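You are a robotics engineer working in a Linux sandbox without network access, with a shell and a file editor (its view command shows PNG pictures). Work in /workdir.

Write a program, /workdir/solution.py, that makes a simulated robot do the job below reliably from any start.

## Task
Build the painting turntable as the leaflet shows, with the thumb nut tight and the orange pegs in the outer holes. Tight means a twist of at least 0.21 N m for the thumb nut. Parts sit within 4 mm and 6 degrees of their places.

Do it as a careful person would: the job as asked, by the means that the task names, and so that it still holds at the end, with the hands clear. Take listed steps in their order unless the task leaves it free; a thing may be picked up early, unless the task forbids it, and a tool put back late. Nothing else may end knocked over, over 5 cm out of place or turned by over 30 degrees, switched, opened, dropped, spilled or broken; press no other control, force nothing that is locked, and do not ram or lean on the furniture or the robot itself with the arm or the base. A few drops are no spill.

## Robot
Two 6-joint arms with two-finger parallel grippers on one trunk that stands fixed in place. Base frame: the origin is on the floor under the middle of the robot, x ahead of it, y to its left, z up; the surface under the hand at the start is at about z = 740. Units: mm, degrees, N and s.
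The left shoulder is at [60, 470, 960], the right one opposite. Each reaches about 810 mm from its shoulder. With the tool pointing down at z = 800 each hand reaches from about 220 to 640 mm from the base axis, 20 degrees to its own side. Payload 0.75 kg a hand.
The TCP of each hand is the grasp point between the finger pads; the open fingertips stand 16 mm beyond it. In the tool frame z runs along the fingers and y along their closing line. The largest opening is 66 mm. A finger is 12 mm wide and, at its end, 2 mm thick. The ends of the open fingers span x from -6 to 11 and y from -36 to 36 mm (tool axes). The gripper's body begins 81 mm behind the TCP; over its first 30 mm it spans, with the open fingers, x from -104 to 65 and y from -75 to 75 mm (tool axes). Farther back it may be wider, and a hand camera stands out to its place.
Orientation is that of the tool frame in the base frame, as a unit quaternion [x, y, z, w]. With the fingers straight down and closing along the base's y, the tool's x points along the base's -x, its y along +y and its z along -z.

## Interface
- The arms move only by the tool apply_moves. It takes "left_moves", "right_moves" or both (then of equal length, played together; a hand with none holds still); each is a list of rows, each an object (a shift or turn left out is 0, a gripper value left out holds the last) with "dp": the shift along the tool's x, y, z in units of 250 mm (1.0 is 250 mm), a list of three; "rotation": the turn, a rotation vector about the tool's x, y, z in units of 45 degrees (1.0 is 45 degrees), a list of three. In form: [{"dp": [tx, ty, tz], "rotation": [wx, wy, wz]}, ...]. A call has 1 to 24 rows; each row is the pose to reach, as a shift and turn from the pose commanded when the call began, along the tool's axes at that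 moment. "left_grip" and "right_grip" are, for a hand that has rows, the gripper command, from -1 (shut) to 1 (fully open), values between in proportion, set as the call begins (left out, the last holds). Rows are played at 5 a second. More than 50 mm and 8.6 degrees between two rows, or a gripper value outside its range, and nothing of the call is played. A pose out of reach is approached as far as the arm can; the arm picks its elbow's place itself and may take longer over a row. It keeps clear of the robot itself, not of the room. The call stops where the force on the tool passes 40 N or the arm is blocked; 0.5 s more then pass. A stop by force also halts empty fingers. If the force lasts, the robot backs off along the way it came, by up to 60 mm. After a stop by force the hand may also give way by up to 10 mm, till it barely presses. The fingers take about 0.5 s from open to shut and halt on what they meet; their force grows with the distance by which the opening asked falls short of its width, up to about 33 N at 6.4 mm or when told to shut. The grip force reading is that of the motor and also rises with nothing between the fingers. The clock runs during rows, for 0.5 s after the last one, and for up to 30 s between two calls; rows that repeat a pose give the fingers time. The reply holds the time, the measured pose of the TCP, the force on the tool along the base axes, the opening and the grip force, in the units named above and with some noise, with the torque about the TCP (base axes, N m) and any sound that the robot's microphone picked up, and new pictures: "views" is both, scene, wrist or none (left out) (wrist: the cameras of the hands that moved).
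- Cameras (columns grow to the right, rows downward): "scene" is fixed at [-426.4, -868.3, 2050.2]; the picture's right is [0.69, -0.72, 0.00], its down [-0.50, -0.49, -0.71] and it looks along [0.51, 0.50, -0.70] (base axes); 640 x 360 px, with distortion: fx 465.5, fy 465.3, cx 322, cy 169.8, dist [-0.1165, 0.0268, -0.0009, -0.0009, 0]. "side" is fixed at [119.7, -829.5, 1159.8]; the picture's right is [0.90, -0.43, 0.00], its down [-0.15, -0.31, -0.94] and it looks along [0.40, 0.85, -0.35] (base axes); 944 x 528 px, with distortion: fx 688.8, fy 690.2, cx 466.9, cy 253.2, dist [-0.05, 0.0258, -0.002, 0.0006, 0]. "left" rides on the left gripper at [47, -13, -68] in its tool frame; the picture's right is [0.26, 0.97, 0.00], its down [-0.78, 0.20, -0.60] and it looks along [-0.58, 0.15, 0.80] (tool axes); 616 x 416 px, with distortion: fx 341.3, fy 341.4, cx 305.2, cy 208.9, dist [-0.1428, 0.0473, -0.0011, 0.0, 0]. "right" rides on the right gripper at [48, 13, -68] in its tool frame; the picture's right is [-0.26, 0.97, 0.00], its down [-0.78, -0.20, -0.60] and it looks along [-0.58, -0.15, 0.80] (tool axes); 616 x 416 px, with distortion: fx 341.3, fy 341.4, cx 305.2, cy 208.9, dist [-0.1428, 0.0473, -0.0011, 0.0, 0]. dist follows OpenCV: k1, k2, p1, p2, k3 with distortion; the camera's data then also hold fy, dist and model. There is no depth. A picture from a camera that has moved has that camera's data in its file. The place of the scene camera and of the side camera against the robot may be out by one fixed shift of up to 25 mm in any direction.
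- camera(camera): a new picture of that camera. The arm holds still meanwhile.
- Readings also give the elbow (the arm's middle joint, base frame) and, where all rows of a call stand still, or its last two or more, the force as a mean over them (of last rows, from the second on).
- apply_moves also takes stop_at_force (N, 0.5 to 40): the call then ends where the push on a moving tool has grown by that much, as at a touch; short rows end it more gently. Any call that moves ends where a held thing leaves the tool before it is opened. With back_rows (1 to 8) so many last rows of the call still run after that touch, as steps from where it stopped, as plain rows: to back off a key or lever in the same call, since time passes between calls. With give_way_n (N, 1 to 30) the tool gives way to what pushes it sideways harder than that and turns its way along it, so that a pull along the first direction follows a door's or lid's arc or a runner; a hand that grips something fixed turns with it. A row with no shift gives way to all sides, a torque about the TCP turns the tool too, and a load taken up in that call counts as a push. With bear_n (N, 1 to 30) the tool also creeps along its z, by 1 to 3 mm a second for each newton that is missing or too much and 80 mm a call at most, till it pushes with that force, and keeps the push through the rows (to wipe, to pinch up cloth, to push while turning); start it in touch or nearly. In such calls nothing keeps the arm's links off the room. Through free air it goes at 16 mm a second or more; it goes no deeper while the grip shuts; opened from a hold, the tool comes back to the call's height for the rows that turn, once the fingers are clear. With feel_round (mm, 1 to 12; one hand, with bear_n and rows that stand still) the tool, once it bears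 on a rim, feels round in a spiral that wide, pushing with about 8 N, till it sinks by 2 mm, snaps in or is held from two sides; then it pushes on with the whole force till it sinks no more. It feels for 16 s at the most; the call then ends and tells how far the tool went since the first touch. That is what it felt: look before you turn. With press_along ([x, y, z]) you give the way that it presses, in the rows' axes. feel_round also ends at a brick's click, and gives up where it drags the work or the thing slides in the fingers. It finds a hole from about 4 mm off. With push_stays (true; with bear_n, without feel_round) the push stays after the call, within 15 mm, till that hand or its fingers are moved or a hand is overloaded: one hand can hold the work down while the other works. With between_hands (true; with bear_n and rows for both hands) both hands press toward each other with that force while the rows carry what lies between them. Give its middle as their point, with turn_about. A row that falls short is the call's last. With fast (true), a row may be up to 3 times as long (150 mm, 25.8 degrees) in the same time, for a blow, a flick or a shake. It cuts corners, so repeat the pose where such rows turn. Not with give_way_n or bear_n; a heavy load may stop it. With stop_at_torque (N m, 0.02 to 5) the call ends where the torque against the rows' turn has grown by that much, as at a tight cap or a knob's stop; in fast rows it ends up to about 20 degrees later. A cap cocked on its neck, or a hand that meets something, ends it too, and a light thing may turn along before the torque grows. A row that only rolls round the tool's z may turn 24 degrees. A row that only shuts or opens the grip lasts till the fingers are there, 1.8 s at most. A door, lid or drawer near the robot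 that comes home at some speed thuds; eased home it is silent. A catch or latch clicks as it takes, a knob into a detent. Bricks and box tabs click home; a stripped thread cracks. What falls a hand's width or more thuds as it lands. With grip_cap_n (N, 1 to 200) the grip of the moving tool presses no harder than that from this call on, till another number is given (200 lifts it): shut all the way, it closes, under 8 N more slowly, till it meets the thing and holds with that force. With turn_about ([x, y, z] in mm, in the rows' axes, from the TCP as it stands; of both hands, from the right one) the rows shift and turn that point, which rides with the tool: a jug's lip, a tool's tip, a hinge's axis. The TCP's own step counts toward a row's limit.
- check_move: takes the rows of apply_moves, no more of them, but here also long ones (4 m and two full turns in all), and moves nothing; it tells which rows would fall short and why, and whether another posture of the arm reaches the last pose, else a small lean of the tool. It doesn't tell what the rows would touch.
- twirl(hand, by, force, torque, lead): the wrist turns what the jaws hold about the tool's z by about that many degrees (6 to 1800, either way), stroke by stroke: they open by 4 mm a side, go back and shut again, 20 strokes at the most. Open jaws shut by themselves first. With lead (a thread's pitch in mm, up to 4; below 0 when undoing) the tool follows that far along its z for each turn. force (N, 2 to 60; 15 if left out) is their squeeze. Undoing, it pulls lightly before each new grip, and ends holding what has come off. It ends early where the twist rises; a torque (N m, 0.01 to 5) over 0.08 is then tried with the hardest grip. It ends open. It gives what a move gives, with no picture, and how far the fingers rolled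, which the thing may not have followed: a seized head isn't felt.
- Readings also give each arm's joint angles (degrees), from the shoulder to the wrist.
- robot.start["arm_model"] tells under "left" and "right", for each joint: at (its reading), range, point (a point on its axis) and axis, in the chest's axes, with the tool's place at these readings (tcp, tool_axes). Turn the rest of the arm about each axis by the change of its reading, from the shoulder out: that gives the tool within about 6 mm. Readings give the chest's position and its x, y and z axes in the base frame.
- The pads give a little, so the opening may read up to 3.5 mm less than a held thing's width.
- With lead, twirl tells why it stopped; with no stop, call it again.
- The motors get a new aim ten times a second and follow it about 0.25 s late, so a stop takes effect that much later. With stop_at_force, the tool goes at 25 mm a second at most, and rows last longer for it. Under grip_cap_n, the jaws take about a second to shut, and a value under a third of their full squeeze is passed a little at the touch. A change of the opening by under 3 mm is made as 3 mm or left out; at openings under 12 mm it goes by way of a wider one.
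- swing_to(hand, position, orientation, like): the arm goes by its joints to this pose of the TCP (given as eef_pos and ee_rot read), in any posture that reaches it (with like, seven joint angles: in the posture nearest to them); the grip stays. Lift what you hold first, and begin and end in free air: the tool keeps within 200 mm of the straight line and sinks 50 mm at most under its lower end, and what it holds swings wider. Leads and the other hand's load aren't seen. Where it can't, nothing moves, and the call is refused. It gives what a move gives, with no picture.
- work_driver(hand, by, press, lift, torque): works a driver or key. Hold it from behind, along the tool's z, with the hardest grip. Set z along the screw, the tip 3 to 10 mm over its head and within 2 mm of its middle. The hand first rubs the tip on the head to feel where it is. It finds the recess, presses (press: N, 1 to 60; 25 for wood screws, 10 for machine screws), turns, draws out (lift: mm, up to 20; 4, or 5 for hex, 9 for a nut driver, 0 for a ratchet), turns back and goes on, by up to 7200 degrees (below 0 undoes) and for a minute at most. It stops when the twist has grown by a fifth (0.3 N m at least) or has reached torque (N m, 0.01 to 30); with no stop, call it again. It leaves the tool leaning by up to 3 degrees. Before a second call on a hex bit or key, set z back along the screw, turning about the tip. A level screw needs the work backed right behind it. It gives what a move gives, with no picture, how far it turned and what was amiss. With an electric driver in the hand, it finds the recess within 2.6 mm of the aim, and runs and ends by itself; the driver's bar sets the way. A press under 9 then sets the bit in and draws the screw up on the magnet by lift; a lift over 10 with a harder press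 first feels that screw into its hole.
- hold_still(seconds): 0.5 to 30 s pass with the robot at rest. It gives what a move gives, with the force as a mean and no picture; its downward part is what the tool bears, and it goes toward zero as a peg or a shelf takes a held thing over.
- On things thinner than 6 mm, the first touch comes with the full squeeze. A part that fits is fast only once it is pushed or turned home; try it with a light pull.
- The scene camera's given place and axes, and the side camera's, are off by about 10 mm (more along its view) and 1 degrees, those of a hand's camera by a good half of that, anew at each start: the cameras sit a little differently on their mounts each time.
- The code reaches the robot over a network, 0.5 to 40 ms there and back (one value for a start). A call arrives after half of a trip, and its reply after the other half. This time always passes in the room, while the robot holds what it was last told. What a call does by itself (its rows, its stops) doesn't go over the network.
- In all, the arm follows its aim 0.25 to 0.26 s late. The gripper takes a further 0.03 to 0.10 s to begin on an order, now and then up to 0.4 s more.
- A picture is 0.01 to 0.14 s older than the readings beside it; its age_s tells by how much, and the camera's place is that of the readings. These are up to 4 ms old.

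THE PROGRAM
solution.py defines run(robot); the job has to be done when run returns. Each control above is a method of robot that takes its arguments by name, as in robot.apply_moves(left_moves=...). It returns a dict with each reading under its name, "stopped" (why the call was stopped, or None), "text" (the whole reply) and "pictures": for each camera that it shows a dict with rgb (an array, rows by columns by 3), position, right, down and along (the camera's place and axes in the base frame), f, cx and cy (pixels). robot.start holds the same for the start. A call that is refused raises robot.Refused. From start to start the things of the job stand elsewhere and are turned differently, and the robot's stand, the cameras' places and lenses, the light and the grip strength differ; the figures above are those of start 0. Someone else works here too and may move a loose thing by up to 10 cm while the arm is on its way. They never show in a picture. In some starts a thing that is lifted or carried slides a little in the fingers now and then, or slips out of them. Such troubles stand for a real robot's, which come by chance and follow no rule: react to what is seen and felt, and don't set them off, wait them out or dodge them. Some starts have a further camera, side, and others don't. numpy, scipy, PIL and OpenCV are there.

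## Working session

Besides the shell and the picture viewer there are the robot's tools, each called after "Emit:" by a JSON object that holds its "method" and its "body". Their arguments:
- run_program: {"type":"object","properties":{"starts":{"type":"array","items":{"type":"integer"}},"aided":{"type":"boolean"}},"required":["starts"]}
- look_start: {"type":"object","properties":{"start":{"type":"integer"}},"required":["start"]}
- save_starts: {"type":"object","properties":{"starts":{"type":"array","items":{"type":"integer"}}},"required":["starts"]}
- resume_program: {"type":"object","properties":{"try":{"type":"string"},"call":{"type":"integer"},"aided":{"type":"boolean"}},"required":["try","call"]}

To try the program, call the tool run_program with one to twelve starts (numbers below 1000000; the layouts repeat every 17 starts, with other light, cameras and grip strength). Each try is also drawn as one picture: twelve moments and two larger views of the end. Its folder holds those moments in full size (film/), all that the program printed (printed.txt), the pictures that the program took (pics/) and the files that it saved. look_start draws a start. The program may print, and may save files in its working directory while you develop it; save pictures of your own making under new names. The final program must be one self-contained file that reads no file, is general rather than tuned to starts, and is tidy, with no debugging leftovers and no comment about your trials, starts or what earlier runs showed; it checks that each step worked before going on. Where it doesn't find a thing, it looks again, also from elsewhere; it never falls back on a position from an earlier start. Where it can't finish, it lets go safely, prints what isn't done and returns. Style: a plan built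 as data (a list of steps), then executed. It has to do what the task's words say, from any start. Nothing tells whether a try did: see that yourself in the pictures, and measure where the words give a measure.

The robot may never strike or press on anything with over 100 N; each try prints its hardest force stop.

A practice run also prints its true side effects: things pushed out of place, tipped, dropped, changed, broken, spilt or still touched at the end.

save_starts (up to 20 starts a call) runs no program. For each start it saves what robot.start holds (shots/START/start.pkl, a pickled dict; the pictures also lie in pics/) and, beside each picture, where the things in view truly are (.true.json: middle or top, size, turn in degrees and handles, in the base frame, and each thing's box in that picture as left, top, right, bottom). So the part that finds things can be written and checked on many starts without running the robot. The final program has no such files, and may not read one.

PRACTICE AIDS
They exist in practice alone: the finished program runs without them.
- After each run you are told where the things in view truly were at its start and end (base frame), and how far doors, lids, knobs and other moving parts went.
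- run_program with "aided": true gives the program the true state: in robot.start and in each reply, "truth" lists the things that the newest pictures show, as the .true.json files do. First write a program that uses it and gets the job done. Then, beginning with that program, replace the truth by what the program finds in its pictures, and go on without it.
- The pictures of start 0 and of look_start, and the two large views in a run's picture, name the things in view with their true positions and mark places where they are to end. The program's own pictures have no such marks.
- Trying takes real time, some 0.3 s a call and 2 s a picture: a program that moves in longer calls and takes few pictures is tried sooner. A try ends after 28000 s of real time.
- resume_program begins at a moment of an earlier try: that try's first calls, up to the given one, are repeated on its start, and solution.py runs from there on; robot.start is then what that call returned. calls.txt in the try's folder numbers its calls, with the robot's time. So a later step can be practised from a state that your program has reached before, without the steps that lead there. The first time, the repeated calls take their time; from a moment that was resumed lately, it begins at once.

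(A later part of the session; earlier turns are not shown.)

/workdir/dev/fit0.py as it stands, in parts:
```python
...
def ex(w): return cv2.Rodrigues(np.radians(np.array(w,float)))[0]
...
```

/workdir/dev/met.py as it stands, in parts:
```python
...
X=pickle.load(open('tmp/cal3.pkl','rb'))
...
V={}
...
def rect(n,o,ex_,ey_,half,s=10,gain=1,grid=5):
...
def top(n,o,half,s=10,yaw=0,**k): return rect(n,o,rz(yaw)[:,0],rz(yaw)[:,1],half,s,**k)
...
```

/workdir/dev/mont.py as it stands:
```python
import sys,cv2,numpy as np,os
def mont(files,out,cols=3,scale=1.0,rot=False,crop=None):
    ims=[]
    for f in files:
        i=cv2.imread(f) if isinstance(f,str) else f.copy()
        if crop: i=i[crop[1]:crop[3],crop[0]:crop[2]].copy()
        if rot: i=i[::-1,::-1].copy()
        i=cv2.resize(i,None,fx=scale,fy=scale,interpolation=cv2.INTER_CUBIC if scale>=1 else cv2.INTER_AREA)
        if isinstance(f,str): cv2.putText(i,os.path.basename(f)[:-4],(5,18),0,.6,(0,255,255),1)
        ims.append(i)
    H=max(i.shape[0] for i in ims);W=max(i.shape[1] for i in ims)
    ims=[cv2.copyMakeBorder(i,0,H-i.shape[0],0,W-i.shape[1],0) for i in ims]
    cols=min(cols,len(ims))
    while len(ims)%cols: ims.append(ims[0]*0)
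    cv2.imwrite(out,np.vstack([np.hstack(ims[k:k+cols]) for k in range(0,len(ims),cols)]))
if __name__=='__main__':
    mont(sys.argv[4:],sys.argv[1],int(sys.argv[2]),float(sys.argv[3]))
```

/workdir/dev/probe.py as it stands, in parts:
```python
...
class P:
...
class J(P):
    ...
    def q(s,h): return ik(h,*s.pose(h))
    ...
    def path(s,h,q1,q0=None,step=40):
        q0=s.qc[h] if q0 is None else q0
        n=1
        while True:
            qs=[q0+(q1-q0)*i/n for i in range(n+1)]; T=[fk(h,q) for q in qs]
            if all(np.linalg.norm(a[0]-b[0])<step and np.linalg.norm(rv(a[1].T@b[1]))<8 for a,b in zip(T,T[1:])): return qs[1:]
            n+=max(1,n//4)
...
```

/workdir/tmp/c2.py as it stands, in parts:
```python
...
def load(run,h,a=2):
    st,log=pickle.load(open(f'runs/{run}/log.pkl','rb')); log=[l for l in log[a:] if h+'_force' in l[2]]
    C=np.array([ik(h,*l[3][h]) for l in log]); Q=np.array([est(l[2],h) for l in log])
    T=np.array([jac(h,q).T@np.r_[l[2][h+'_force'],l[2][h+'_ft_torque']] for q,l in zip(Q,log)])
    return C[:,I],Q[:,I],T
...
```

View /workdir/tmp/a.png

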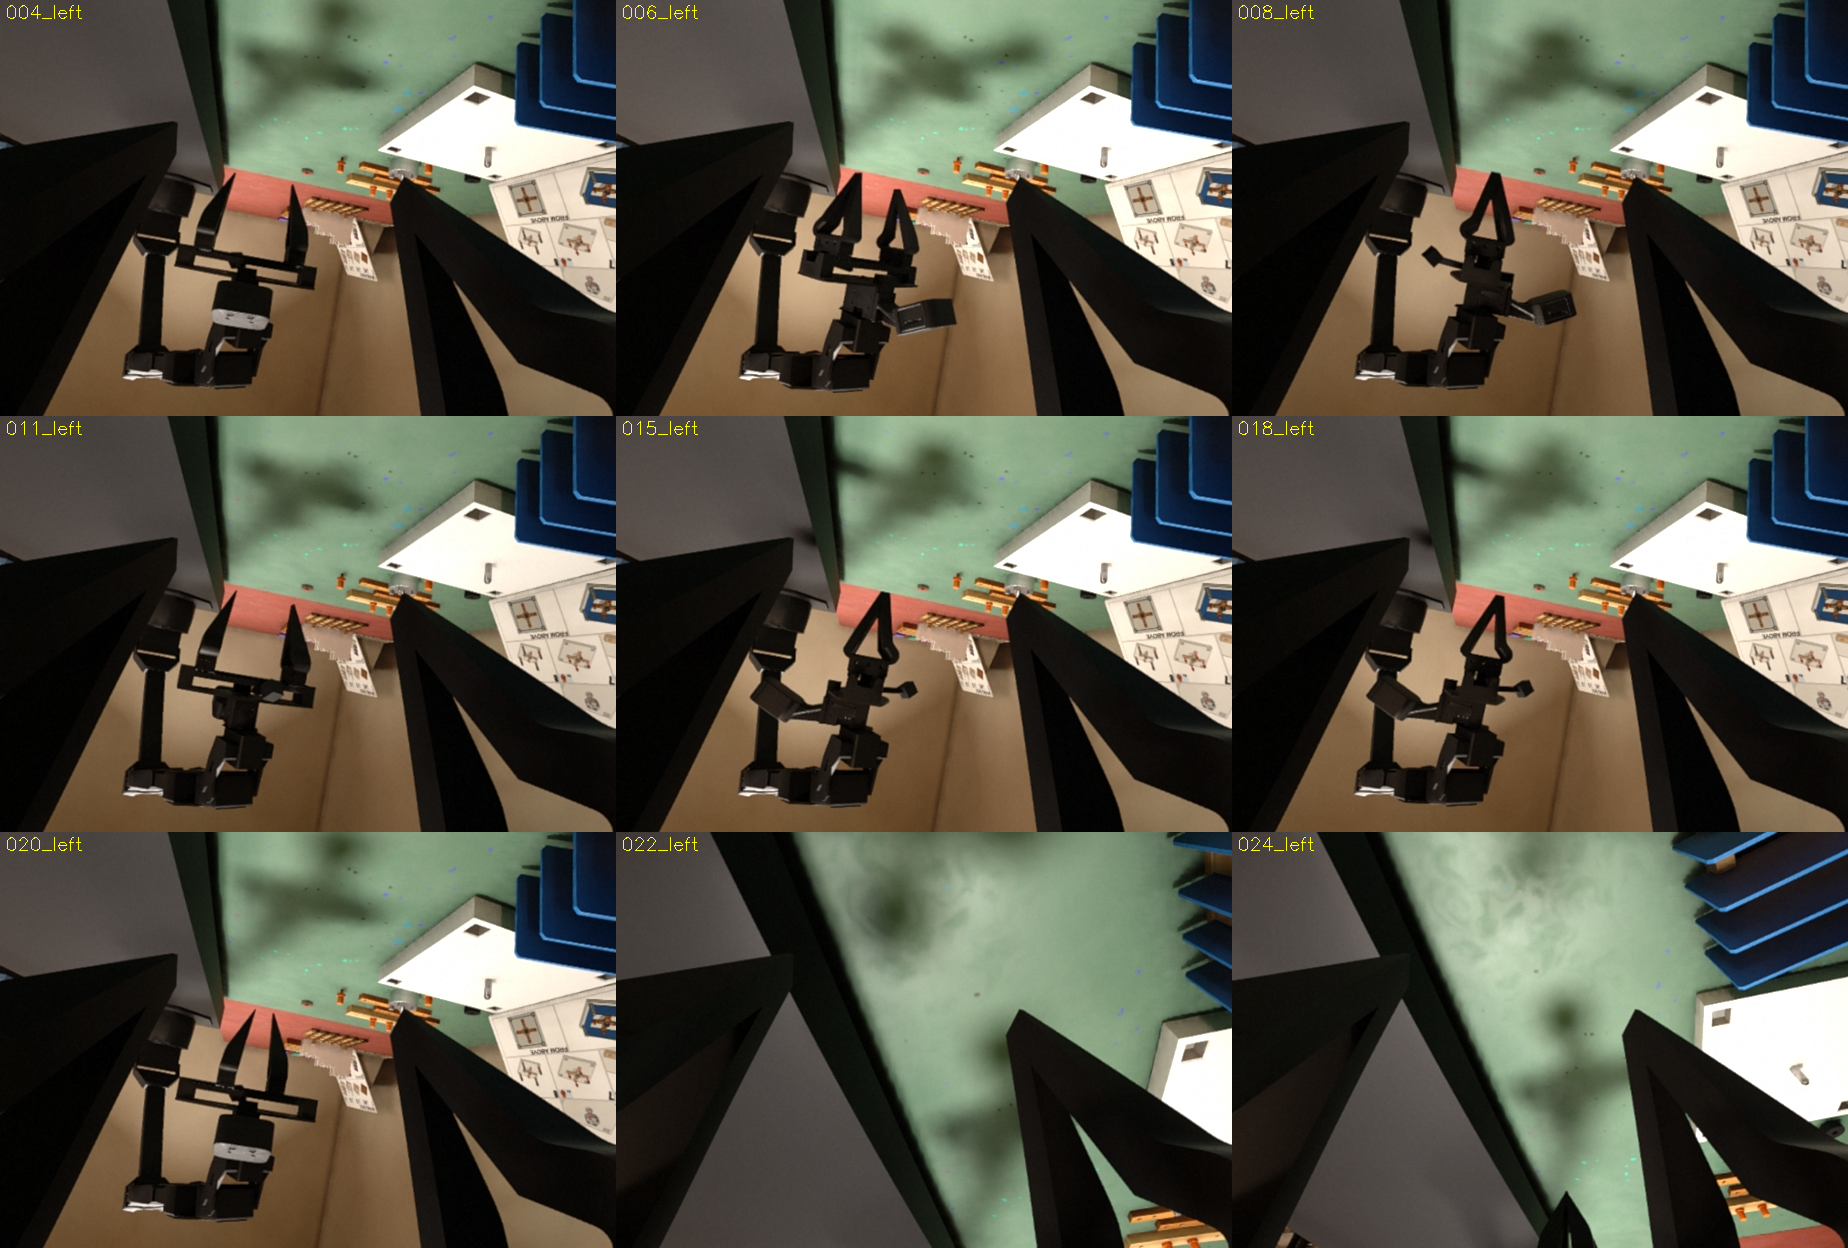

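```bash
cd /workdir; cat > tmp/g1.py <<'E'
import sys; sys.path.insert(0,'/workdir/dev')
from met import *
st,log=pickle.load(open('runs/009_start3/log.pkl','rb')); V.clear(); last=None; k=0; T={}
def true(h,r):
    y=X[5:].reshape(2,-1)[int(h=='left')]; q=np.array(r[h+'_joint angles']); return fk(h,q)[:2],fk(h,q+np.insert(y[:6],2,0))[:2],y
for l in log:
    r=l[2]
    if 'left_eef_pos' in r: last=r
    if r.get('pictures'):
        p=r['pictures']['left']; (p0,R0),(p1,R1),y=true('left',last)
        V[k]=dict(p=p,R=R1@ex(y[6:9])@R0.T@Rof(p),c=p1+R1@(R0.T@(p['position']-p0)+y[9:12])); T[k]=true('right',last)[1]; k+=1
def g(n,ax,off=0): p,R=T[n]; return rect(n,p-R[:,2]*90+R[:,1-ax]*off,R[:,ax],-R[:,2],(130,120),3,gain=2.2,grid=10)
mont([g(2,0),g(4,0),g(3,1),g(0,1),g(6,1),top(8,[200,150,760],(130,120),3,gain=2,grid=10)],'tmp/a.png',3,.8)
for n,uv in ((0,[(190,0),(226,160),(212,0),(226,140),(135,0),(215,180)]),(7,[(185,0),(400,415),(115,0),(358,415)]),(8,[(160,0),(345,415),(118,0),(318,415)])):
    v=V[n];p=v['p']
    for u in uv:
        d=cv2.undistortPoints(np.array([[u]],float),Kof(p),np.array(p['dist']))[0,0]; d=v['R']@np.r_[d,1]; print(n,u,[(v['c']+d*(z-v['c'][2])/d[2])[:2] for z in (740,780,800,820)])
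E
python3 tmp/g1.py
```

```text
0 (190, 0) [array([153.39,  53.64]), array([170.64, 107.44]), array([179.27, 134.34]), array([187.89, 161.24])]
0 (226, 160) [array([ 166.51, -556.32]), array([ 181.41, -393.57]), array([ 188.86, -312.2 ]), array([ 196.32, -230.82])]
0 (212, 0) [array([175.61,  61.16]), array([188.89, 113.62]), array([195.53, 139.85]), array([202.17, 166.07])]
0 (226, 140) [array([ 173.58, -377.64]), array([ 187.22, -246.8 ]), array([ 194.05, -181.39]), array([ 200.87, -115.97])]
0 (135, 0) [array([94.11, 34.39]), array([121.95,  91.63]), array([135.87, 120.25]), array([149.79, 148.87])]
0 (215, 180) [array([ 112.91, -885.7 ]), array([ 137.39, -664.12]), array([ 149.63, -553.33]), array([ 161.87, -442.54])]
7 (185, 0) [array([188.84, 301.73]), array([201.65, 301.02]), array([208.06, 300.66]), array([214.47, 300.3 ])]
7 (400, 415) [array([ 269.17, -395.49]), array([ 269.05, -283.92]), array([ 268.99, -228.14]), array([ 268.93, -172.35])]
7 (115, 0) [array([143.64, 316.07]), array([163.74, 313.05]), array([173.79, 311.54]), array([183.83, 310.02])]
7 (358, 415) [array([ 193.5 , -368.38]), array([ 205.56, -261.18]), array([ 211.6 , -207.58]), array([ 217.63, -153.98])]
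8 (160, 0) [array([192.79, 314.37]), array([208.22, 312.48]), array([215.94, 311.53]), array([223.66, 310.59])]
8 (345, 415) [array([ 187.32, -552.4 ]), array([ 203.42, -448.69]), array([ 211.47, -396.84]), array([ 219.52, -344.99])]
8 (118, 0) [array([156.75, 326.08]), array([176.58, 322.76]), array([186.49, 321.1 ]), array([196.4 , 319.44])]
8 (318, 415) [array([ 125.32, -533.9 ]), array([ 148.98, -432.44]), array([ 160.8 , -381.72]), array([ 172.63, -330.99])]
```

View /workdir/tmp/a.png

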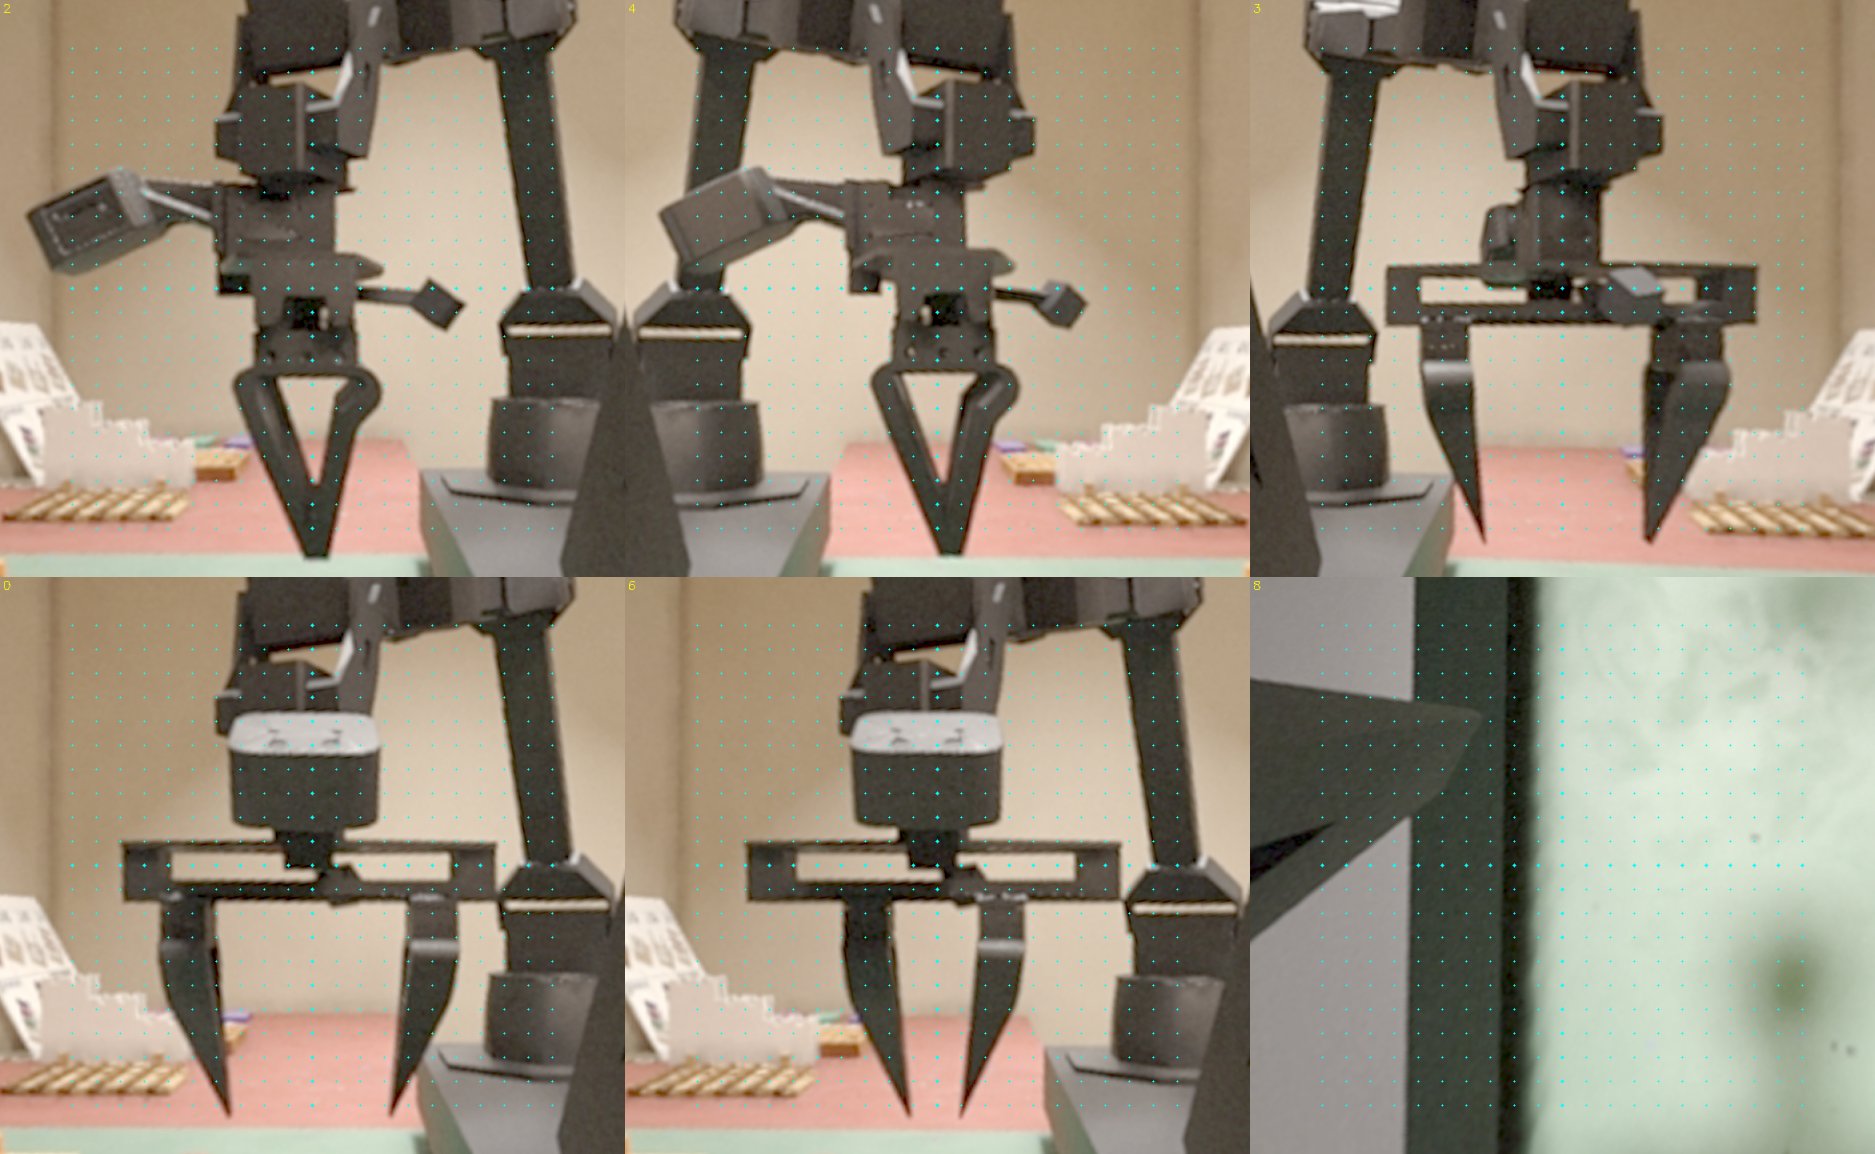

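```bash
mkdir -p /workdir/src; cd /workdir; python3 - <<'E'
import pickle,numpy as np
for n in range(17):
    s=pickle.load(open(f'/workdir/shots/{n}/start.pkl','rb')); p=s['pictures']['right']; l=s['pictures']['left']
    print(n,s['chest position'],s['arm_model']['right']['point'][1],s['arm_model']['left']['point'][1],s['left_eef_pos'],s['right_eef_pos'],p['f'],p['cx'],p['dist'][:2],p['rgb'].shape[:2],l['f'],l['rgb'].shape[:2],s['right_gripper_width'])
E
cat > src/a_geometry.py <<'E'
"""Builds the painting turntable with two arms and their hand cameras.

The hands first calibrate themselves on the white base. The base is then drawn
into the reach of both arms, each part is found, taken, measured in the hand and
set in its place in the leaflet's order, and the finished turntable is slid back.
Lengths are in mm, angles in degrees and poses are 4 x 4 matrices.
"""
import itertools
from dataclasses import dataclass

import cv2
import numpy as np
from scipy.spatial import ConvexHull
from scipy.spatial.transform import Rotation

TABLE = 740.0
UP = np.array([0.0, 0.0, 1.0])
norm = np.linalg.norm
inv = np.linalg.inv


class Trouble(Exception):
    """A step has not worked."""


# ---------------------------------------------------------------- geometry

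def shift(x=0.0, y=0.0, z=0.0):
    pose = np.eye(4)
    pose[:3, 3] = x, y, z
    return pose


def turn(axis, degrees):
    """A turn about the x, y or z axis."""
    i, j = {'x': (1, 2), 'y': (2, 0), 'z': (0, 1)}[axis]
    c, s = np.cos(np.radians(degrees)), np.sin(np.radians(degrees))
    pose = np.eye(4)
    pose[i, i], pose[i, j], pose[j, i], pose[j, j] = c, -s, s, c
    return pose


def motion(step):
    """The pose of a shift and a rotation vector, six numbers."""
    pose = shift(*step[:3])
    pose[:3, :3] = cv2.Rodrigues(np.radians(np.asarray(step[3:6], float)))[0]
    return pose


def step_of(pose):
    """The inverse of motion."""
    return np.r_[pose[:3, 3], Rotation.from_matrix(pose[:3, :3]).as_rotvec(degrees=True)]


def put(pose, points):
    return np.asarray(points, float) @ pose[:3, :3].T + pose[:3, 3]


def at(pose):
    return pose[:3, 3]


def unit(vectors):
    vectors = np.asarray(vectors, float)
    return vectors / np.maximum(norm(vectors, axis=-1, keepdims=True), 1e-9)


def bearing_of(vector):
    return np.degrees(np.arctan2(vector[1], vector[0]))


def yaw_of(pose):
    return bearing_of(pose[:3, 0])


def lean_of(pose):
    return np.degrees(np.arccos(np.clip(pose[2, 2], -1, 1)))


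def wrap(degrees, period=360.0):
    return (degrees + period / 2) % period - period / 2


def lifted(pose, height):
    return shift(z=height) @ pose


def between(start, end, share):
    """The pose that lies this share of the straight way from start to end."""
    return start @ motion(step_of(inv(start) @ end) * share)


def spread(half, step):
    """Values from -half to half, through 0, about a step apart."""
    count = int(np.ceil(half / step - 1e-9))
    return np.linspace(-half, half, 2 * count + 1)


DOWN = turn('y', 180)
E
cat > src/b_arm.py <<'E'


# ---------------------------------------------------------------- the arms

UPPER_ARM = np.array([59.55, 0.0, 300.0])
FOREARM, HAND = 300.0, 199.75
JOINT_LOW = np.array([-170.0, -95.0, 29.0, -150.0, 16.0, -169.0])
JOINT_HIGH = np.array([170.0, 66.5, 168.0, 150.0, 120.0, 169.0])
STIFFNESS = np.array([0.75, 4.6, 4.0, 0.25, 1.5, 0.2])    # N m per degree
FRICTION = np.array([0.15, 0.75, 0.35, 0.2, 0.35, 0.25])  # degrees that a joint trails
SAG = np.array([0.0, 0.5, 0.0, 0.0, 0.2, 0.0])
WIDEST = 66.0


class Arm:
    """One arm: its kinematics, its calibration and its moves.

    Joint angles are kept as the motors read them; poses are true ones, that is
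    with the calibrated offsets of the joints applied.
    """

    def __init__(self, robot, side):
        self.robot, self.side = robot, side
        start = robot.start
        self.shoulder = np.add(start['chest position'], start['arm_model'][side]['point'][1])
        self.sign = 1 if side == 'left' else -1
        self.offsets = np.zeros(6)
        self.read(start)
        self.command = self.joints.copy()
        self.trail = np.zeros(6)
        self.heading = np.zeros(6)
        self.mount = inv(self.chain(self.joints)[-1]) @ camera_pose(start['pictures'][side])

    def chain(self, joints):
        """The frames of the shoulder, the elbow, the wrist and the tool."""
        shoulder = shift(*self.shoulder) @ turn('z', joints[0]) @ turn('y', joints[1])
        elbow = shoulder @ shift(*UPPER_ARM) @ turn('y', joints[2])
        wrist = elbow @ shift(z=FOREARM) @ turn('z', joints[3]) @ turn('y', joints[4])
        return shoulder, elbow, wrist, wrist @ shift(z=HAND) @ turn('z', joints[5])

    def solve(self, pose):
        """The joint angles of a tool pose, elbow up; None where it is too far."""
        wrist = at(pose) - pose[:3, 2] * HAND - self.shoulder
        upper, crook = norm(UPPER_ARM), np.arctan2(UPPER_ARM[0], UPPER_ARM[2])
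        cosine = (wrist @ wrist - upper ** 2 - FOREARM ** 2) / (2 * upper * FOREARM)
        if cosine > 1:
            return None
        bend = np.arccos(cosine)
        rise = np.arctan2(norm(wrist[:2]), wrist[2])
        rise -= np.arctan2(FOREARM * np.sin(bend), upper + FOREARM * np.cos(bend))
        waist = bearing_of(wrist)
        rest = (turn('z', waist) @ turn('y', np.degrees(rise + bend))).T @ pose
        return np.array([waist, np.degrees(rise - crook), np.degrees(bend + crook),
                         bearing_of(rest[:2, 2]), lean_of(rest),
                         bearing_of([-rest[2, 0], rest[2, 1]])])

    def pose_at(self, joints):
        return self.chain(joints + self.offsets)[-1]

    def joints_for(self, pose, slack=0.0):
        """The motor angles of a true pose; None outside the working range."""
        joints = self.solve(pose)
        if joints is None:
            return None
        joints = joints - self.offsets
        inside = np.all(joints >= JOINT_LOW - slack) and np.all(joints <= JOINT_HIGH + slack)
        return joints if inside else None

    @property
    def pose(self):
        return self.pose_at(self.joints)

    def read(self, reply):
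        pose = shift(*reply[self.side + '_eef_pos'])
        pose[:3, :3] = Rotation.from_quat(reply[self.side + '_ee_rot']).as_matrix()
        self.joints = self.solve(pose)
        self.width = reply[self.side + '_gripper_width']
        self.force = np.array(reply.get(self.side + '_mean force', reply[self.side + '_force']))
        self.reply = reply

    def play(self, commands, **options):
        """Sends joint commands as rows of tool poses."""
        for first in range(0, len(commands), 24):
            part = commands[first:first + 24]
            back = inv(self.chain(self.command)[-1])
            steps = [step_of(back @ self.chain(joints)[-1]) for joints in part]
            rows = [{'dp': list(s[:3] / 250), 'rotation': list(s[3:] / 45)} for s in steps]
            extra = options if first + 24 >= len(commands) else {}
            self.read(self.robot.apply_moves(**{self.side + '_moves': rows}, **extra))
            self.command = part[-1]
            if self.reply['stopped'] or any('out of reach' in key for key in self.reply):
                self.command, self.trail = self.joints.copy(), np.zeros(6)
                raise Trouble('the %s arm was stopped' % self.side)

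    def rows_to(self, start, end, pace):
        """Joint commands from start to end, no more than pace mm apart."""
        for count in itertools.count(1):
            rows = np.linspace(start, end, count + 1)
            poses = [self.chain(joints)[-1] for joints in rows]
            steps = np.array([step_of(inv(a) @ b) for a, b in zip(poses, poses[1:])])
            if (norm(steps[:, :3], axis=1).max() <= pace
                    and norm(steps[:, 3:], axis=1).max() <= min(8.0, pace / 4)):
                return list(rows[1:])

    def follow(self, waypoints, pace=42.0, rest=0, **options):
        """Goes through joint waypoints, leading each joint by what it trails."""
        rows, last, goal = [], self.command, self.joints
        for joints in waypoints:
            moving = np.abs(joints - goal) > 0.25
            self.heading = np.where(moving, np.sign(joints - goal), self.heading)
            self.trail = np.where(moving, self.heading * FRICTION - SAG, self.trail)
            rows += self.rows_to(last, joints + self.trail, pace)
            last, goal = rows[-1], joints
        self.play(rows + [last] * rest, **options)

    def grip(self, width, **options):
        options[self.side + '_grip'] = float(np.clip(2 * width / WIDEST - 1, -1, 1))
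        self.play([self.command] * 2, **options)

    def look(self):
        self.play([self.command], views='wrist')
        return Picture(self)
E
cat > src/c_picture.py <<'E'


# ---------------------------------------------------------------- pictures

def camera_pose(picture):
    u, _, v = np.linalg.svd(np.array([picture['right'], picture['down'], picture['along']]).T)
    pose = shift(*picture['position'])
    pose[:3, :3] = u @ v
    return pose


class Picture:
    def __init__(self, arm):
        self.data = arm.reply['pictures'][arm.side]
        self.arm, self.joints, self.width = arm, arm.joints.copy(), arm.width
E
cat > build.py <<'E'
import glob,sys
src=''.join(open(f).read() for f in sorted(glob.glob('/workdir/src/[a-z]_*.py')))
open('/workdir/dev/sol.py','w').write(src)
if 'final' in sys.argv: open('/workdir/solution.py','w').write(src)
E
python3 build.py
cat > tmp/v1.py <<'E'
import sys,pickle; sys.path.insert(0,'/workdir/dev')
from sol import *
np.set_printoptions(suppress=True,precision=2,linewidth=200)
class R: start=pickle.load(open('/workdir/shots/0/start.pkl','rb'))
A={s:Arm(R,s) for s in('right','left')}
B=np.array([550,0,764.])
def view(arm,target,az,slant,dist,roll):
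    cam=shift(*target)@turn('z',-arm.sign*az)@turn('y',-slant)@DOWN@turn('z',90-arm.sign*roll)@shift(z=-dist)
    return cam@inv(arm.mount)
body=np.array([[x,y,z] for x,y,z in [(7,35,16),(7,-35,16),(64,20,-73),(64,-20,-73),(-118,25,-100),(-118,-25,-100),(-100,0,-97),(0,77,-76),(0,-77,-76),(40,0,-200),(-40,0,-200)]])
C=[]
for az in range(-40,181,20):
  for sl in (0,15,30,45,58):
    if sl==0 and az!=40: continue
    for d in (230,300,380):
      for roll in range(-180,180,30):
        ok=True;Q=[]
        for a in A.values():
            T=view(a,B,az,sl,d,roll); q=a.joints_for(T,-6); P=put(T,body)
            if q is None or P[:,2].min()<885 or (P[:,0]-.35*(P[:,2]-740)).max()>610 or P[:,0].min()<150 or abs(q[3])>80: ok=False;break
            Q.append(q)
        if ok: C.append(((az,sl,d,roll),Q))
print(len(C))
def J(a,k,q):
    def f(x):
        y=x[4+12*k:16+12*k]; cam=a.chain(q+y[:6])[-1]@motion(y[6:])@a.mount; base=shift(*(B+x[:3]))@turn('z',x[3]); return inv(cam)@base
    T0=f(np.zeros(28)); return np.array([step_of(inv(T0)@f(1e-3*v))/1e-3 for v in np.eye(28)]).T
H=[]
for v,Q in C:
    h=0
    for k,a in enumerate(A.values()):
        j=J(a,k,Q[k])/np.array([.5,.5,.6,.15,.15,.08])[:,None]/(v[2]/260); h=h+j.T@j
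    H.append(h)
P0=np.diag(1/np.r_[30,30,3,5,np.tile([1,1,1,2,2,2,.7,.3,.7,.3,.5,.15],2)]**2)
# cost: predicted tool error at working poses
W=[]
for k,a in enumerate(A.values()):
    for p in ([330,0,800],[300,a.sign*450,760],[600,a.sign*400,760],[700,a.sign*250,760]):
        T=shift(*p)@turn('z',bearing_of(p-a.shoulder))@turn('y',-30*(p[0]>650))@DOWN; q=a.solve(T); j=np.zeros((6,28))
        for i in range(6): j[:,4+12*k+i]=step_of(inv(T)@a.chain(q+1e-3*np.eye(6)[i])[-1])/1e-3*[1,1,1,5,5,5]
        W.append(j)
W=np.vstack(W); cost=lambda M: np.trace(W@inv(M)@W.T)/8
S=[]
for n in range(8):
    M=P0+sum(H[i] for i in S); S.append(int(np.argmin([cost(M+h) for h in H])))
for it in range(16):
    S.pop(0); M=P0+sum(H[i] for i in S); S.append(int(np.argmin([cost(M+h) if i not in S else 1e9 for i,h in enumerate(H)])))
M=P0+sum(H[i] for i in S); print(cost(M)**.5,np.sqrt(np.diag(inv(M))))
for i in sorted(S,key=lambda i:C[i][1][0][5]): print(C[i][0],C[i][1][0],at(A['right'].chain(C[i][1][0])[-1]))
print(view(A['right'],B,45,35,300,0))
E
python3 tmp/v1.py
```

```text
0 [-0.2, -0.1, 960.1] [60.0, -470.0, 0.0] [60.0, 470.0, 0.0] [340.9, 241.5, 1011.7] [337.3, -101.4, 1019.6] 341.3 305.2 [-0.1428  0.0473] (416, 616) 341.3 (416, 616) 65.9
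1 [-0.0, -0.0, 960.0] [60.0, -470.0, 0.0] [60.0, 470.0, 0.0] [366.4, 199.1, 1016.2] [341.1, -88.0, 1013.2] 341.3 305.2 [-0.1428  0.0473] (416, 616) 341.3 (416, 616) 66.0
2 [0.0, 0.1, 960.0] [60.0, -470.0, 0.0] [60.0, 470.0, 0.0] [342.4, 238.8, 991.4] [348.2, -54.0, 1005.2] 341.3 305.2 [-0.1428  0.0473] (416, 616) 341.3 (416, 616) 66.0
3 [0.1, 0.2, 959.9] [60.0, -470.0, 0.0] [60.0, 470.0, 0.0] [274.7, 89.8, 1061.8] [322.7, -142.6, 1033.3] 341.3 305.2 [-0.1428  0.0473] (416, 616) 341.3 (416, 616) 66.0
4 [-0.2, -0.0, 960.1] [60.0, -470.0, 0.0] [60.0, 470.0, 0.0] [371.5, 189.1, 1014.7] [348.0, -50.6, 957.8] 341.3 305.2 [-0.1428  0.0473] (416, 616) 341.3 (416, 616) 66.0
5 [-0.0, -0.0, 960.0] [60.0, -470.0, 0.0] [60.0, 470.0, 0.0] [421.8, 267.2, 1000.9] [345.1, -67.5, 987.7] 341.3 305.2 [-0.1428  0.0473] (416, 616) 341.3 (416, 616) 66.0
6 [0.0, -0.1, 960.0] [60.0, -470.0, 0.0] [60.0, 470.0, 0.0] [270.8, 101.2, 1060.5] [328.8, -126.1, 1004.9] 341.3 305.2 [-0.1428  0.0473] (416, 616) 341.3 (416, 616) 66.1
7 [0.1, -0.0, 959.9] [60.0, -470.0, 0.0] [60.0, 470.0, 0.0] [346.4, 233.9, 1001.8] [280.0, -70.5, 1053.2] 341.3 305.2 [-0.1428  0.0473] (416, 616) 341.3 (416, 616) 66.0
8 [-0.0, 0.1, 959.9] [60.0, -470.0, 0.0] [60.0, 470.0, 0.0] [360.0, 210.9, 1005.2] [327.0, -131.0, 1018.1] 341.3 305.2 [-0.1428  0.0473] (416, 616) 341.3 (416, 616) 65.9
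9 [0.1, -0.1, 959.9] [60.0, -470.0, 0.0] [60.0, 470.0, 0.0] [313.3, 163.4, 1052.8] [347.2, -59.2, 984.8] 341.3 305.2 [-0.1428  0.0473] (416, 616) 341.3 (416, 616) 66.0
10 [-0.1, -0.0, 960.0] [60.0, -470.0, 0.0] [60.0, 470.0, 0.0] [380.4, 171.8, 990.5] [266.6, -110.0, 1070.3] 341.3 305.2 [-0.1428  0.0473] (416, 616) 341.3 (416, 616) 66.0
11 [0.1, 0.1, 960.1] [60.0, -470.0, 0.0] [60.0, 470.0, 0.0] [379.9, 171.4, 997.8] [280.0, -69.7, 1039.0] 341.3 305.2 [-0.1428  0.0473] (416, 616) 341.3 (416, 616) 65.9
12 [-0.1, -0.0, 960.1] [60.0, -470.0, 0.0] [60.0, 470.0, 0.0] [321.0, 146.9, 1017.9] [338.0, -99.7, 1038.2] 341.3 305.2 [-0.1428  0.0473] (416, 616) 341.3 (416, 616) 66.0
13 [0.0, -0.1, 960.0] [60.0, -470.0, 0.0] [60.0, 470.0, 0.0] [397.1, 262.7, 1012.3] [336.0, -106.5, 1047.5] 341.3 305.2 [-0.1428  0.0473] (416, 616) 341.3 (416, 616) 65.9
14 [-0.1, -0.1, 960.0] [60.0, -470.0, 0.0] [60.0, 470.0, 0.0] [346.6, 233.9, 1057.0] [396.3, -126.8, 958.7] 341.3 305.2 [-0.1428  0.0473] (416, 616) 341.3 (416, 616) 65.9
15 [-0.1, -0.0, 960.0] [60.0, -470.0, 0.0] [60.0, 470.0, 0.0] [307.0, 175.1, 1071.9] [340.9, -89.9, 1012.6] 341.3 305.2 [-0.1428  0.0473] (416, 616) 341.3 (416, 616) 66.0
16 [-0.1, -0.0, 960.1] [60.0, -470.0, 0.0] [60.0, 470.0, 0.0] [353.9, 220.6, 1002.5] [337.0, -103.6, 1036.0] 341.3 305.2 [-0.1428  0.0473] (416, 616) 341.3 (416, 616) 65.9
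209
1.238711600358384 [0.47 0.51 0.7  0.07 0.05 0.12 0.11 0.04 0.04 0.17 0.28 0.21 0.44 0.06 0.05 0.15 0.05 0.12 0.11 0.04 0.04 0.17 0.29 0.21 0.44 0.06 0.05 0.15]
(-20, 45, 380, 120) [  77.17   38.48   73.59  -78.38   58.72 -131.85] [354.9   72.41 974.37]
(60, 15, 230, -90) [ 52.84  54.25  41.04 -37.31  69.53 -98.24] [532.45 -34.28 904.74]
(60, 45, 380, -90) [ 47.69   5.49 118.34 -78.74  28.22 -37.29] [ 446.81 -182.62  972.72]
(0, 45, 300, 0) [56.84 47.8  43.07 -6.91 84.59 42.43] [395.96   0.73 915.29]
(20, 58, 380, 30) [ 56.76   8.65 112.57  -0.27  28.5   43.1 ] [312.99 -84.56 919.69]
(80, 30, 300, 150) [20.59 43.84 64.91 68.09 72.18 46.38] [ 531.23 -104.51  952.  ]
(100, 45, 300, -90) [ 24.02  30.91  90.75  75.28  24.7  132.72] [ 578.51 -150.52  916.15]
(140, 15, 230, -90) [ 34.65  54.74  40.09  26.17  54.15 145.3 ] [580.71 -23.24 904.74]
[[ -0.5   -0.86  -0.02 460.8 ]
 [ -0.86   0.5   -0.02 -88.17]
 [  0.03   0.01  -1.   939.74]
 [  0.     0.     0.     1.  ]]
```

```bash
cd /workdir; cat > solution.py <<'E'
import sys,pickle,time; sys.path.insert(0,'/workdir/dev')
from sol import *
def view(arm,target,az,slant,dist,roll):
    cam=shift(*target)@turn('z',-arm.sign*az)@turn('y',-slant)@DOWN@turn('z',90-arm.sign*roll)@shift(z=-dist)
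    return cam@inv(arm.mount)
CAL=[(30,40,340,0),(20,58,380,30),(0,45,300,0),(80,30,300,150),(140,15,230,-90),(100,45,300,-90),(60,45,380,-90),(60,15,230,-90),(-20,45,380,120)]
def run(robot):
    A={s:Arm(robot,s) for s in('right','left')}; out=[]; t0=time.time()
    def park(a):
        p=np.array([250,a.sign*440,1020]); a.follow([a.joints_for(shift(*p)@turn('z',bearing_of(p-a.shoulder))@DOWN)])
    def go(a,q):
        low=min(at(a.pose_at(x))[2] for x in np.linspace(a.joints,q,12))
        if low<885: print('low',low)
        a.follow([q])
    def shot(a,tag): a.look(); out.append((a.side,tag,a.reply))
    park(A['left'])
    for a in A.values():
        for i,v in enumerate(CAL):
            q=a.joints_for(view(a,[550,0,764],*v))
            if q is None: print('skip',v); continue
            go(a,q); shot(a,'cal')
            if i==2: a.grip(30); shot(a,'grip'); a.grip(66)
        for x,y in ([(320,-40),(330,-260),(330,-470),(560,-480),(540,-260),(720,-240),(720,-440)] if a.side=='right' else [(430,200),(430,390),(700,400),(680,250)]):
            az=-a.sign*bearing_of(np.array([x,y,0])-a.shoulder)
            for sl in range(0,60,5):
                q=a.joints_for(view(a,[x,y,750],az,sl,330 if a.side=='right' else 360,150),-2)
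                if q is not None: break
            go(a,q); shot(a,'survey'); print(x,y,sl,at(a.pose).round(),end=';')
        park(a)
    pickle.dump((robot.start,out),open('data.pkl','wb')); print(time.time()-t0)
E
```

```text
(no output)
```

Emit:
{"method": "run_program", "body": {"starts": [17,18], "aided": true}}

```text
start 17: the program ran to its end; ended at 133 s after 71 calls; force stops 0; side effects: none; picture: runs/010_start17/film.png
truly, at the start (base frame, mm): 
truly, at the end (base frame, mm): 
320 -40 0 [321. -37. 999.];330 -260 0 [ 328. -259. 1001.];330 -470 0 [ 328. -466.  997.];560 -480 0 [ 560. -479.  992.];540 -260 0 [ 538. -257.  994.];720 -240 5 [ 700. -247.  993.];720 -440 0 [ 720. -443.  988.];430 200 0 [ 432.  199. 1030.];430 390 0 [ 428.  387. 1033.];700 400 0 [ 702.  400. 1025.];680 250 5 [ 656.  254. 1023.];73.31500816345215

start 18: the program ran to its end; ended at 132 s after 71 calls; force stops 0; side effects: none; picture: runs/010_start18/film.png
truly, at the start (base frame, mm): 
truly, at the end (base frame, mm): 
320 -40 0 [321. -40. 998.];330 -260 0 [ 330. -260.  999.];330 -470 0 [ 326. -468.  996.];560 -480 0 [ 558. -479.  991.];540 -260 0 [ 537. -258.  993.];720 -240 5 [ 701. -249.  990.];720 -440 0 [ 719. -443.  983.];430 200 0 [ 432.  201. 1029.];430 390 0 [ 431.  391. 1028.];700 400 0 [ 702.  399. 1020.];680 250 5 [ 659.  255. 1020.];69.3800880908966
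```

```bash
cd /workdir; python3 - <<'E'
import pickle,sys; sys.path.insert(0,'dev')
from mont import *
st,out=pickle.load(open('runs/010_start17/data.pkl','rb'))
mont([r['pictures'][s]['rgb'][...,::-1] for s,t,r in out if s=='right' or t=='survey'],'tmp/a.png',5,.62)
print(st.get('truth'),[len(r.get('truth',[])) for s,t,r in out]); print(out[12][2]['truth'][:2])
E
```

```text
[] [0, 0, 0, 0, 0, 0, 0, 0, 0, 0, 0, 0, 0, 0, 0, 0, 0, 0, 0, 0, 0, 0, 0, 0, 0, 0, 0, 0, 0, 0, 0]
[]
```

View /workdir/tmp/a.png

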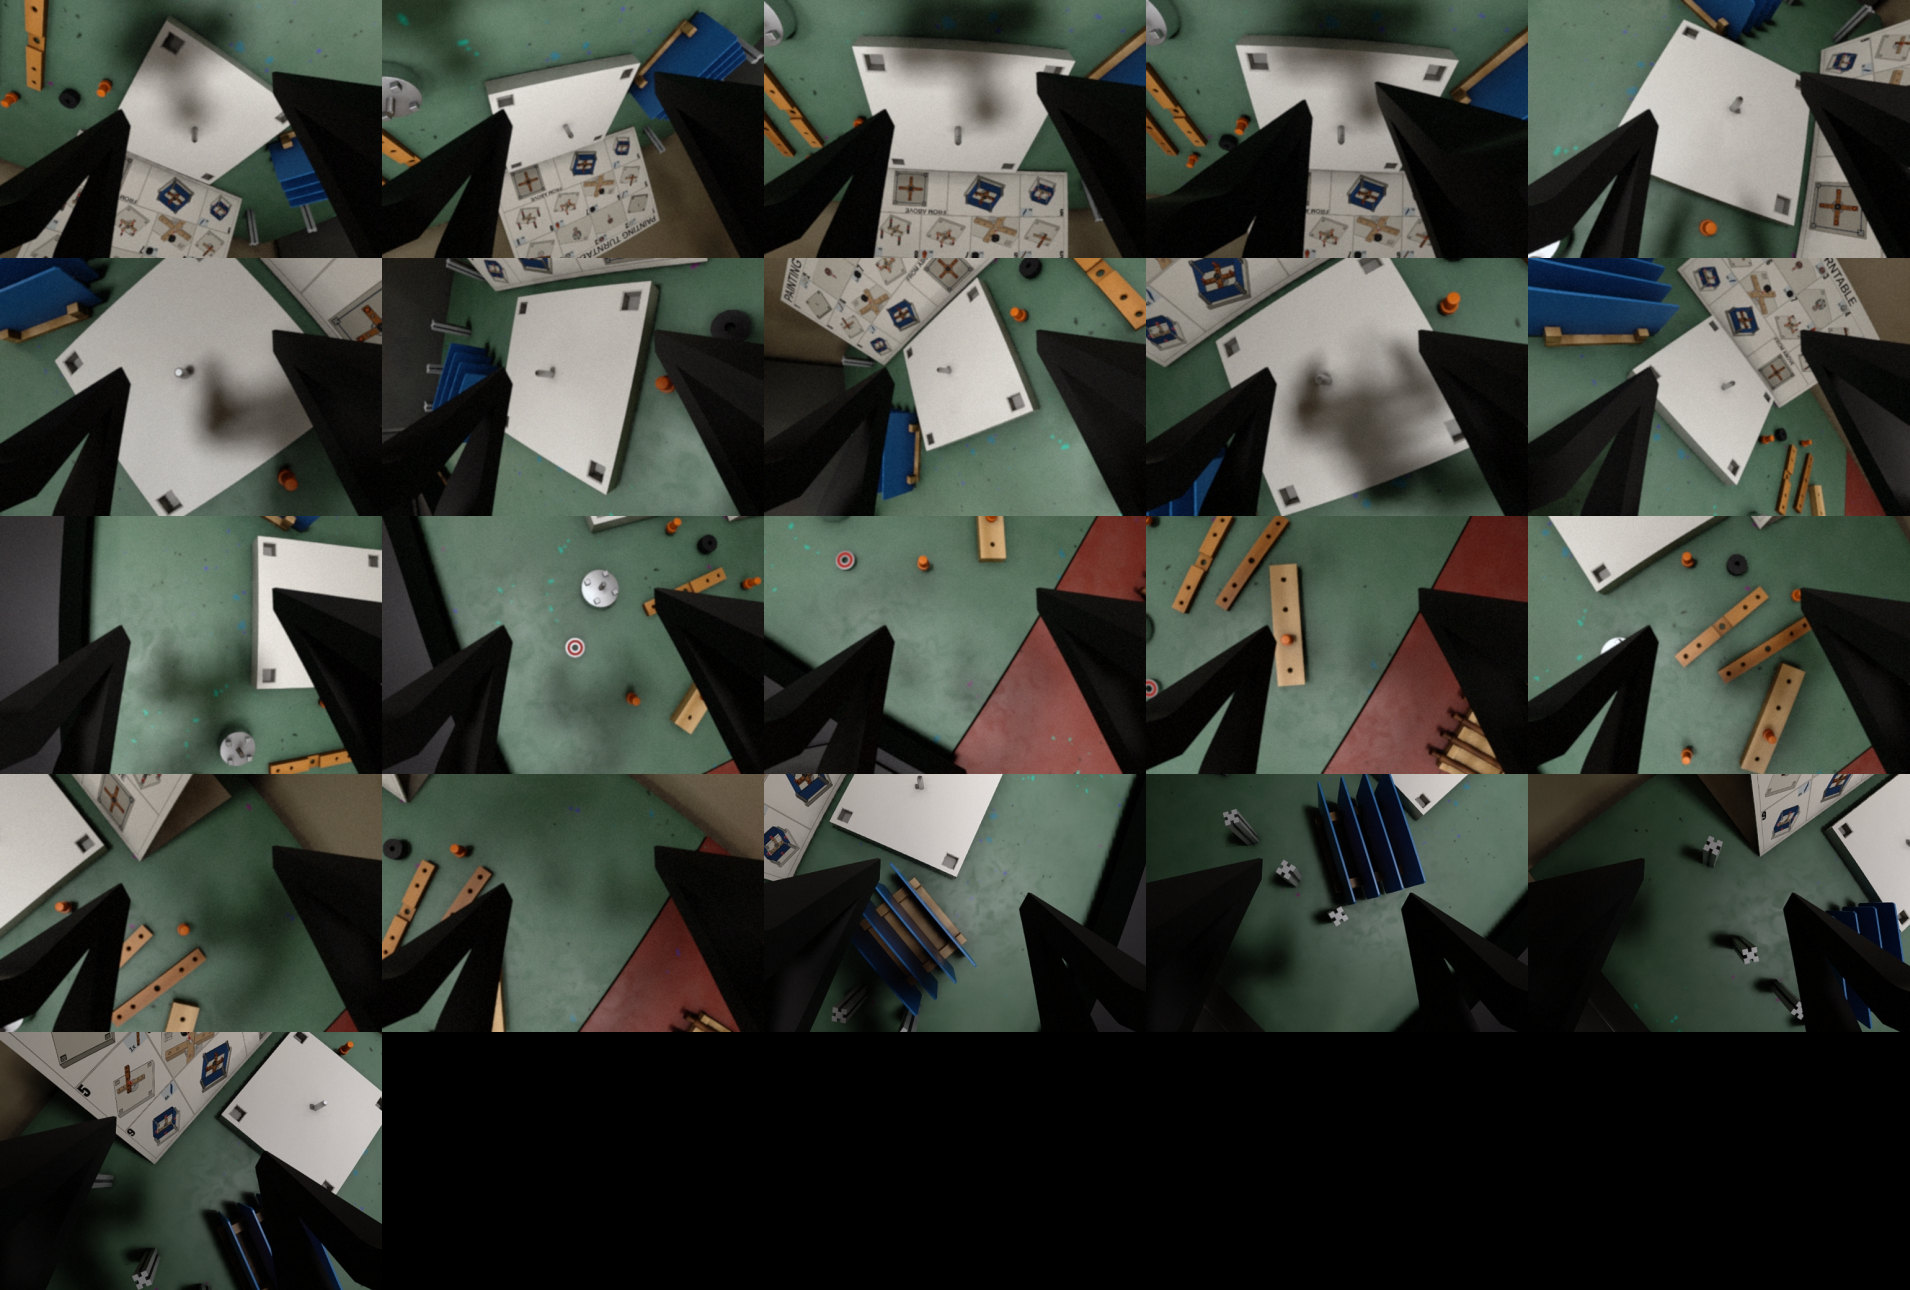

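```bash
cd /workdir; sed -i "s/; print(x,y,sl,at(a.pose).round(),end=';')//" solution.py
```

```text
(no output)
```

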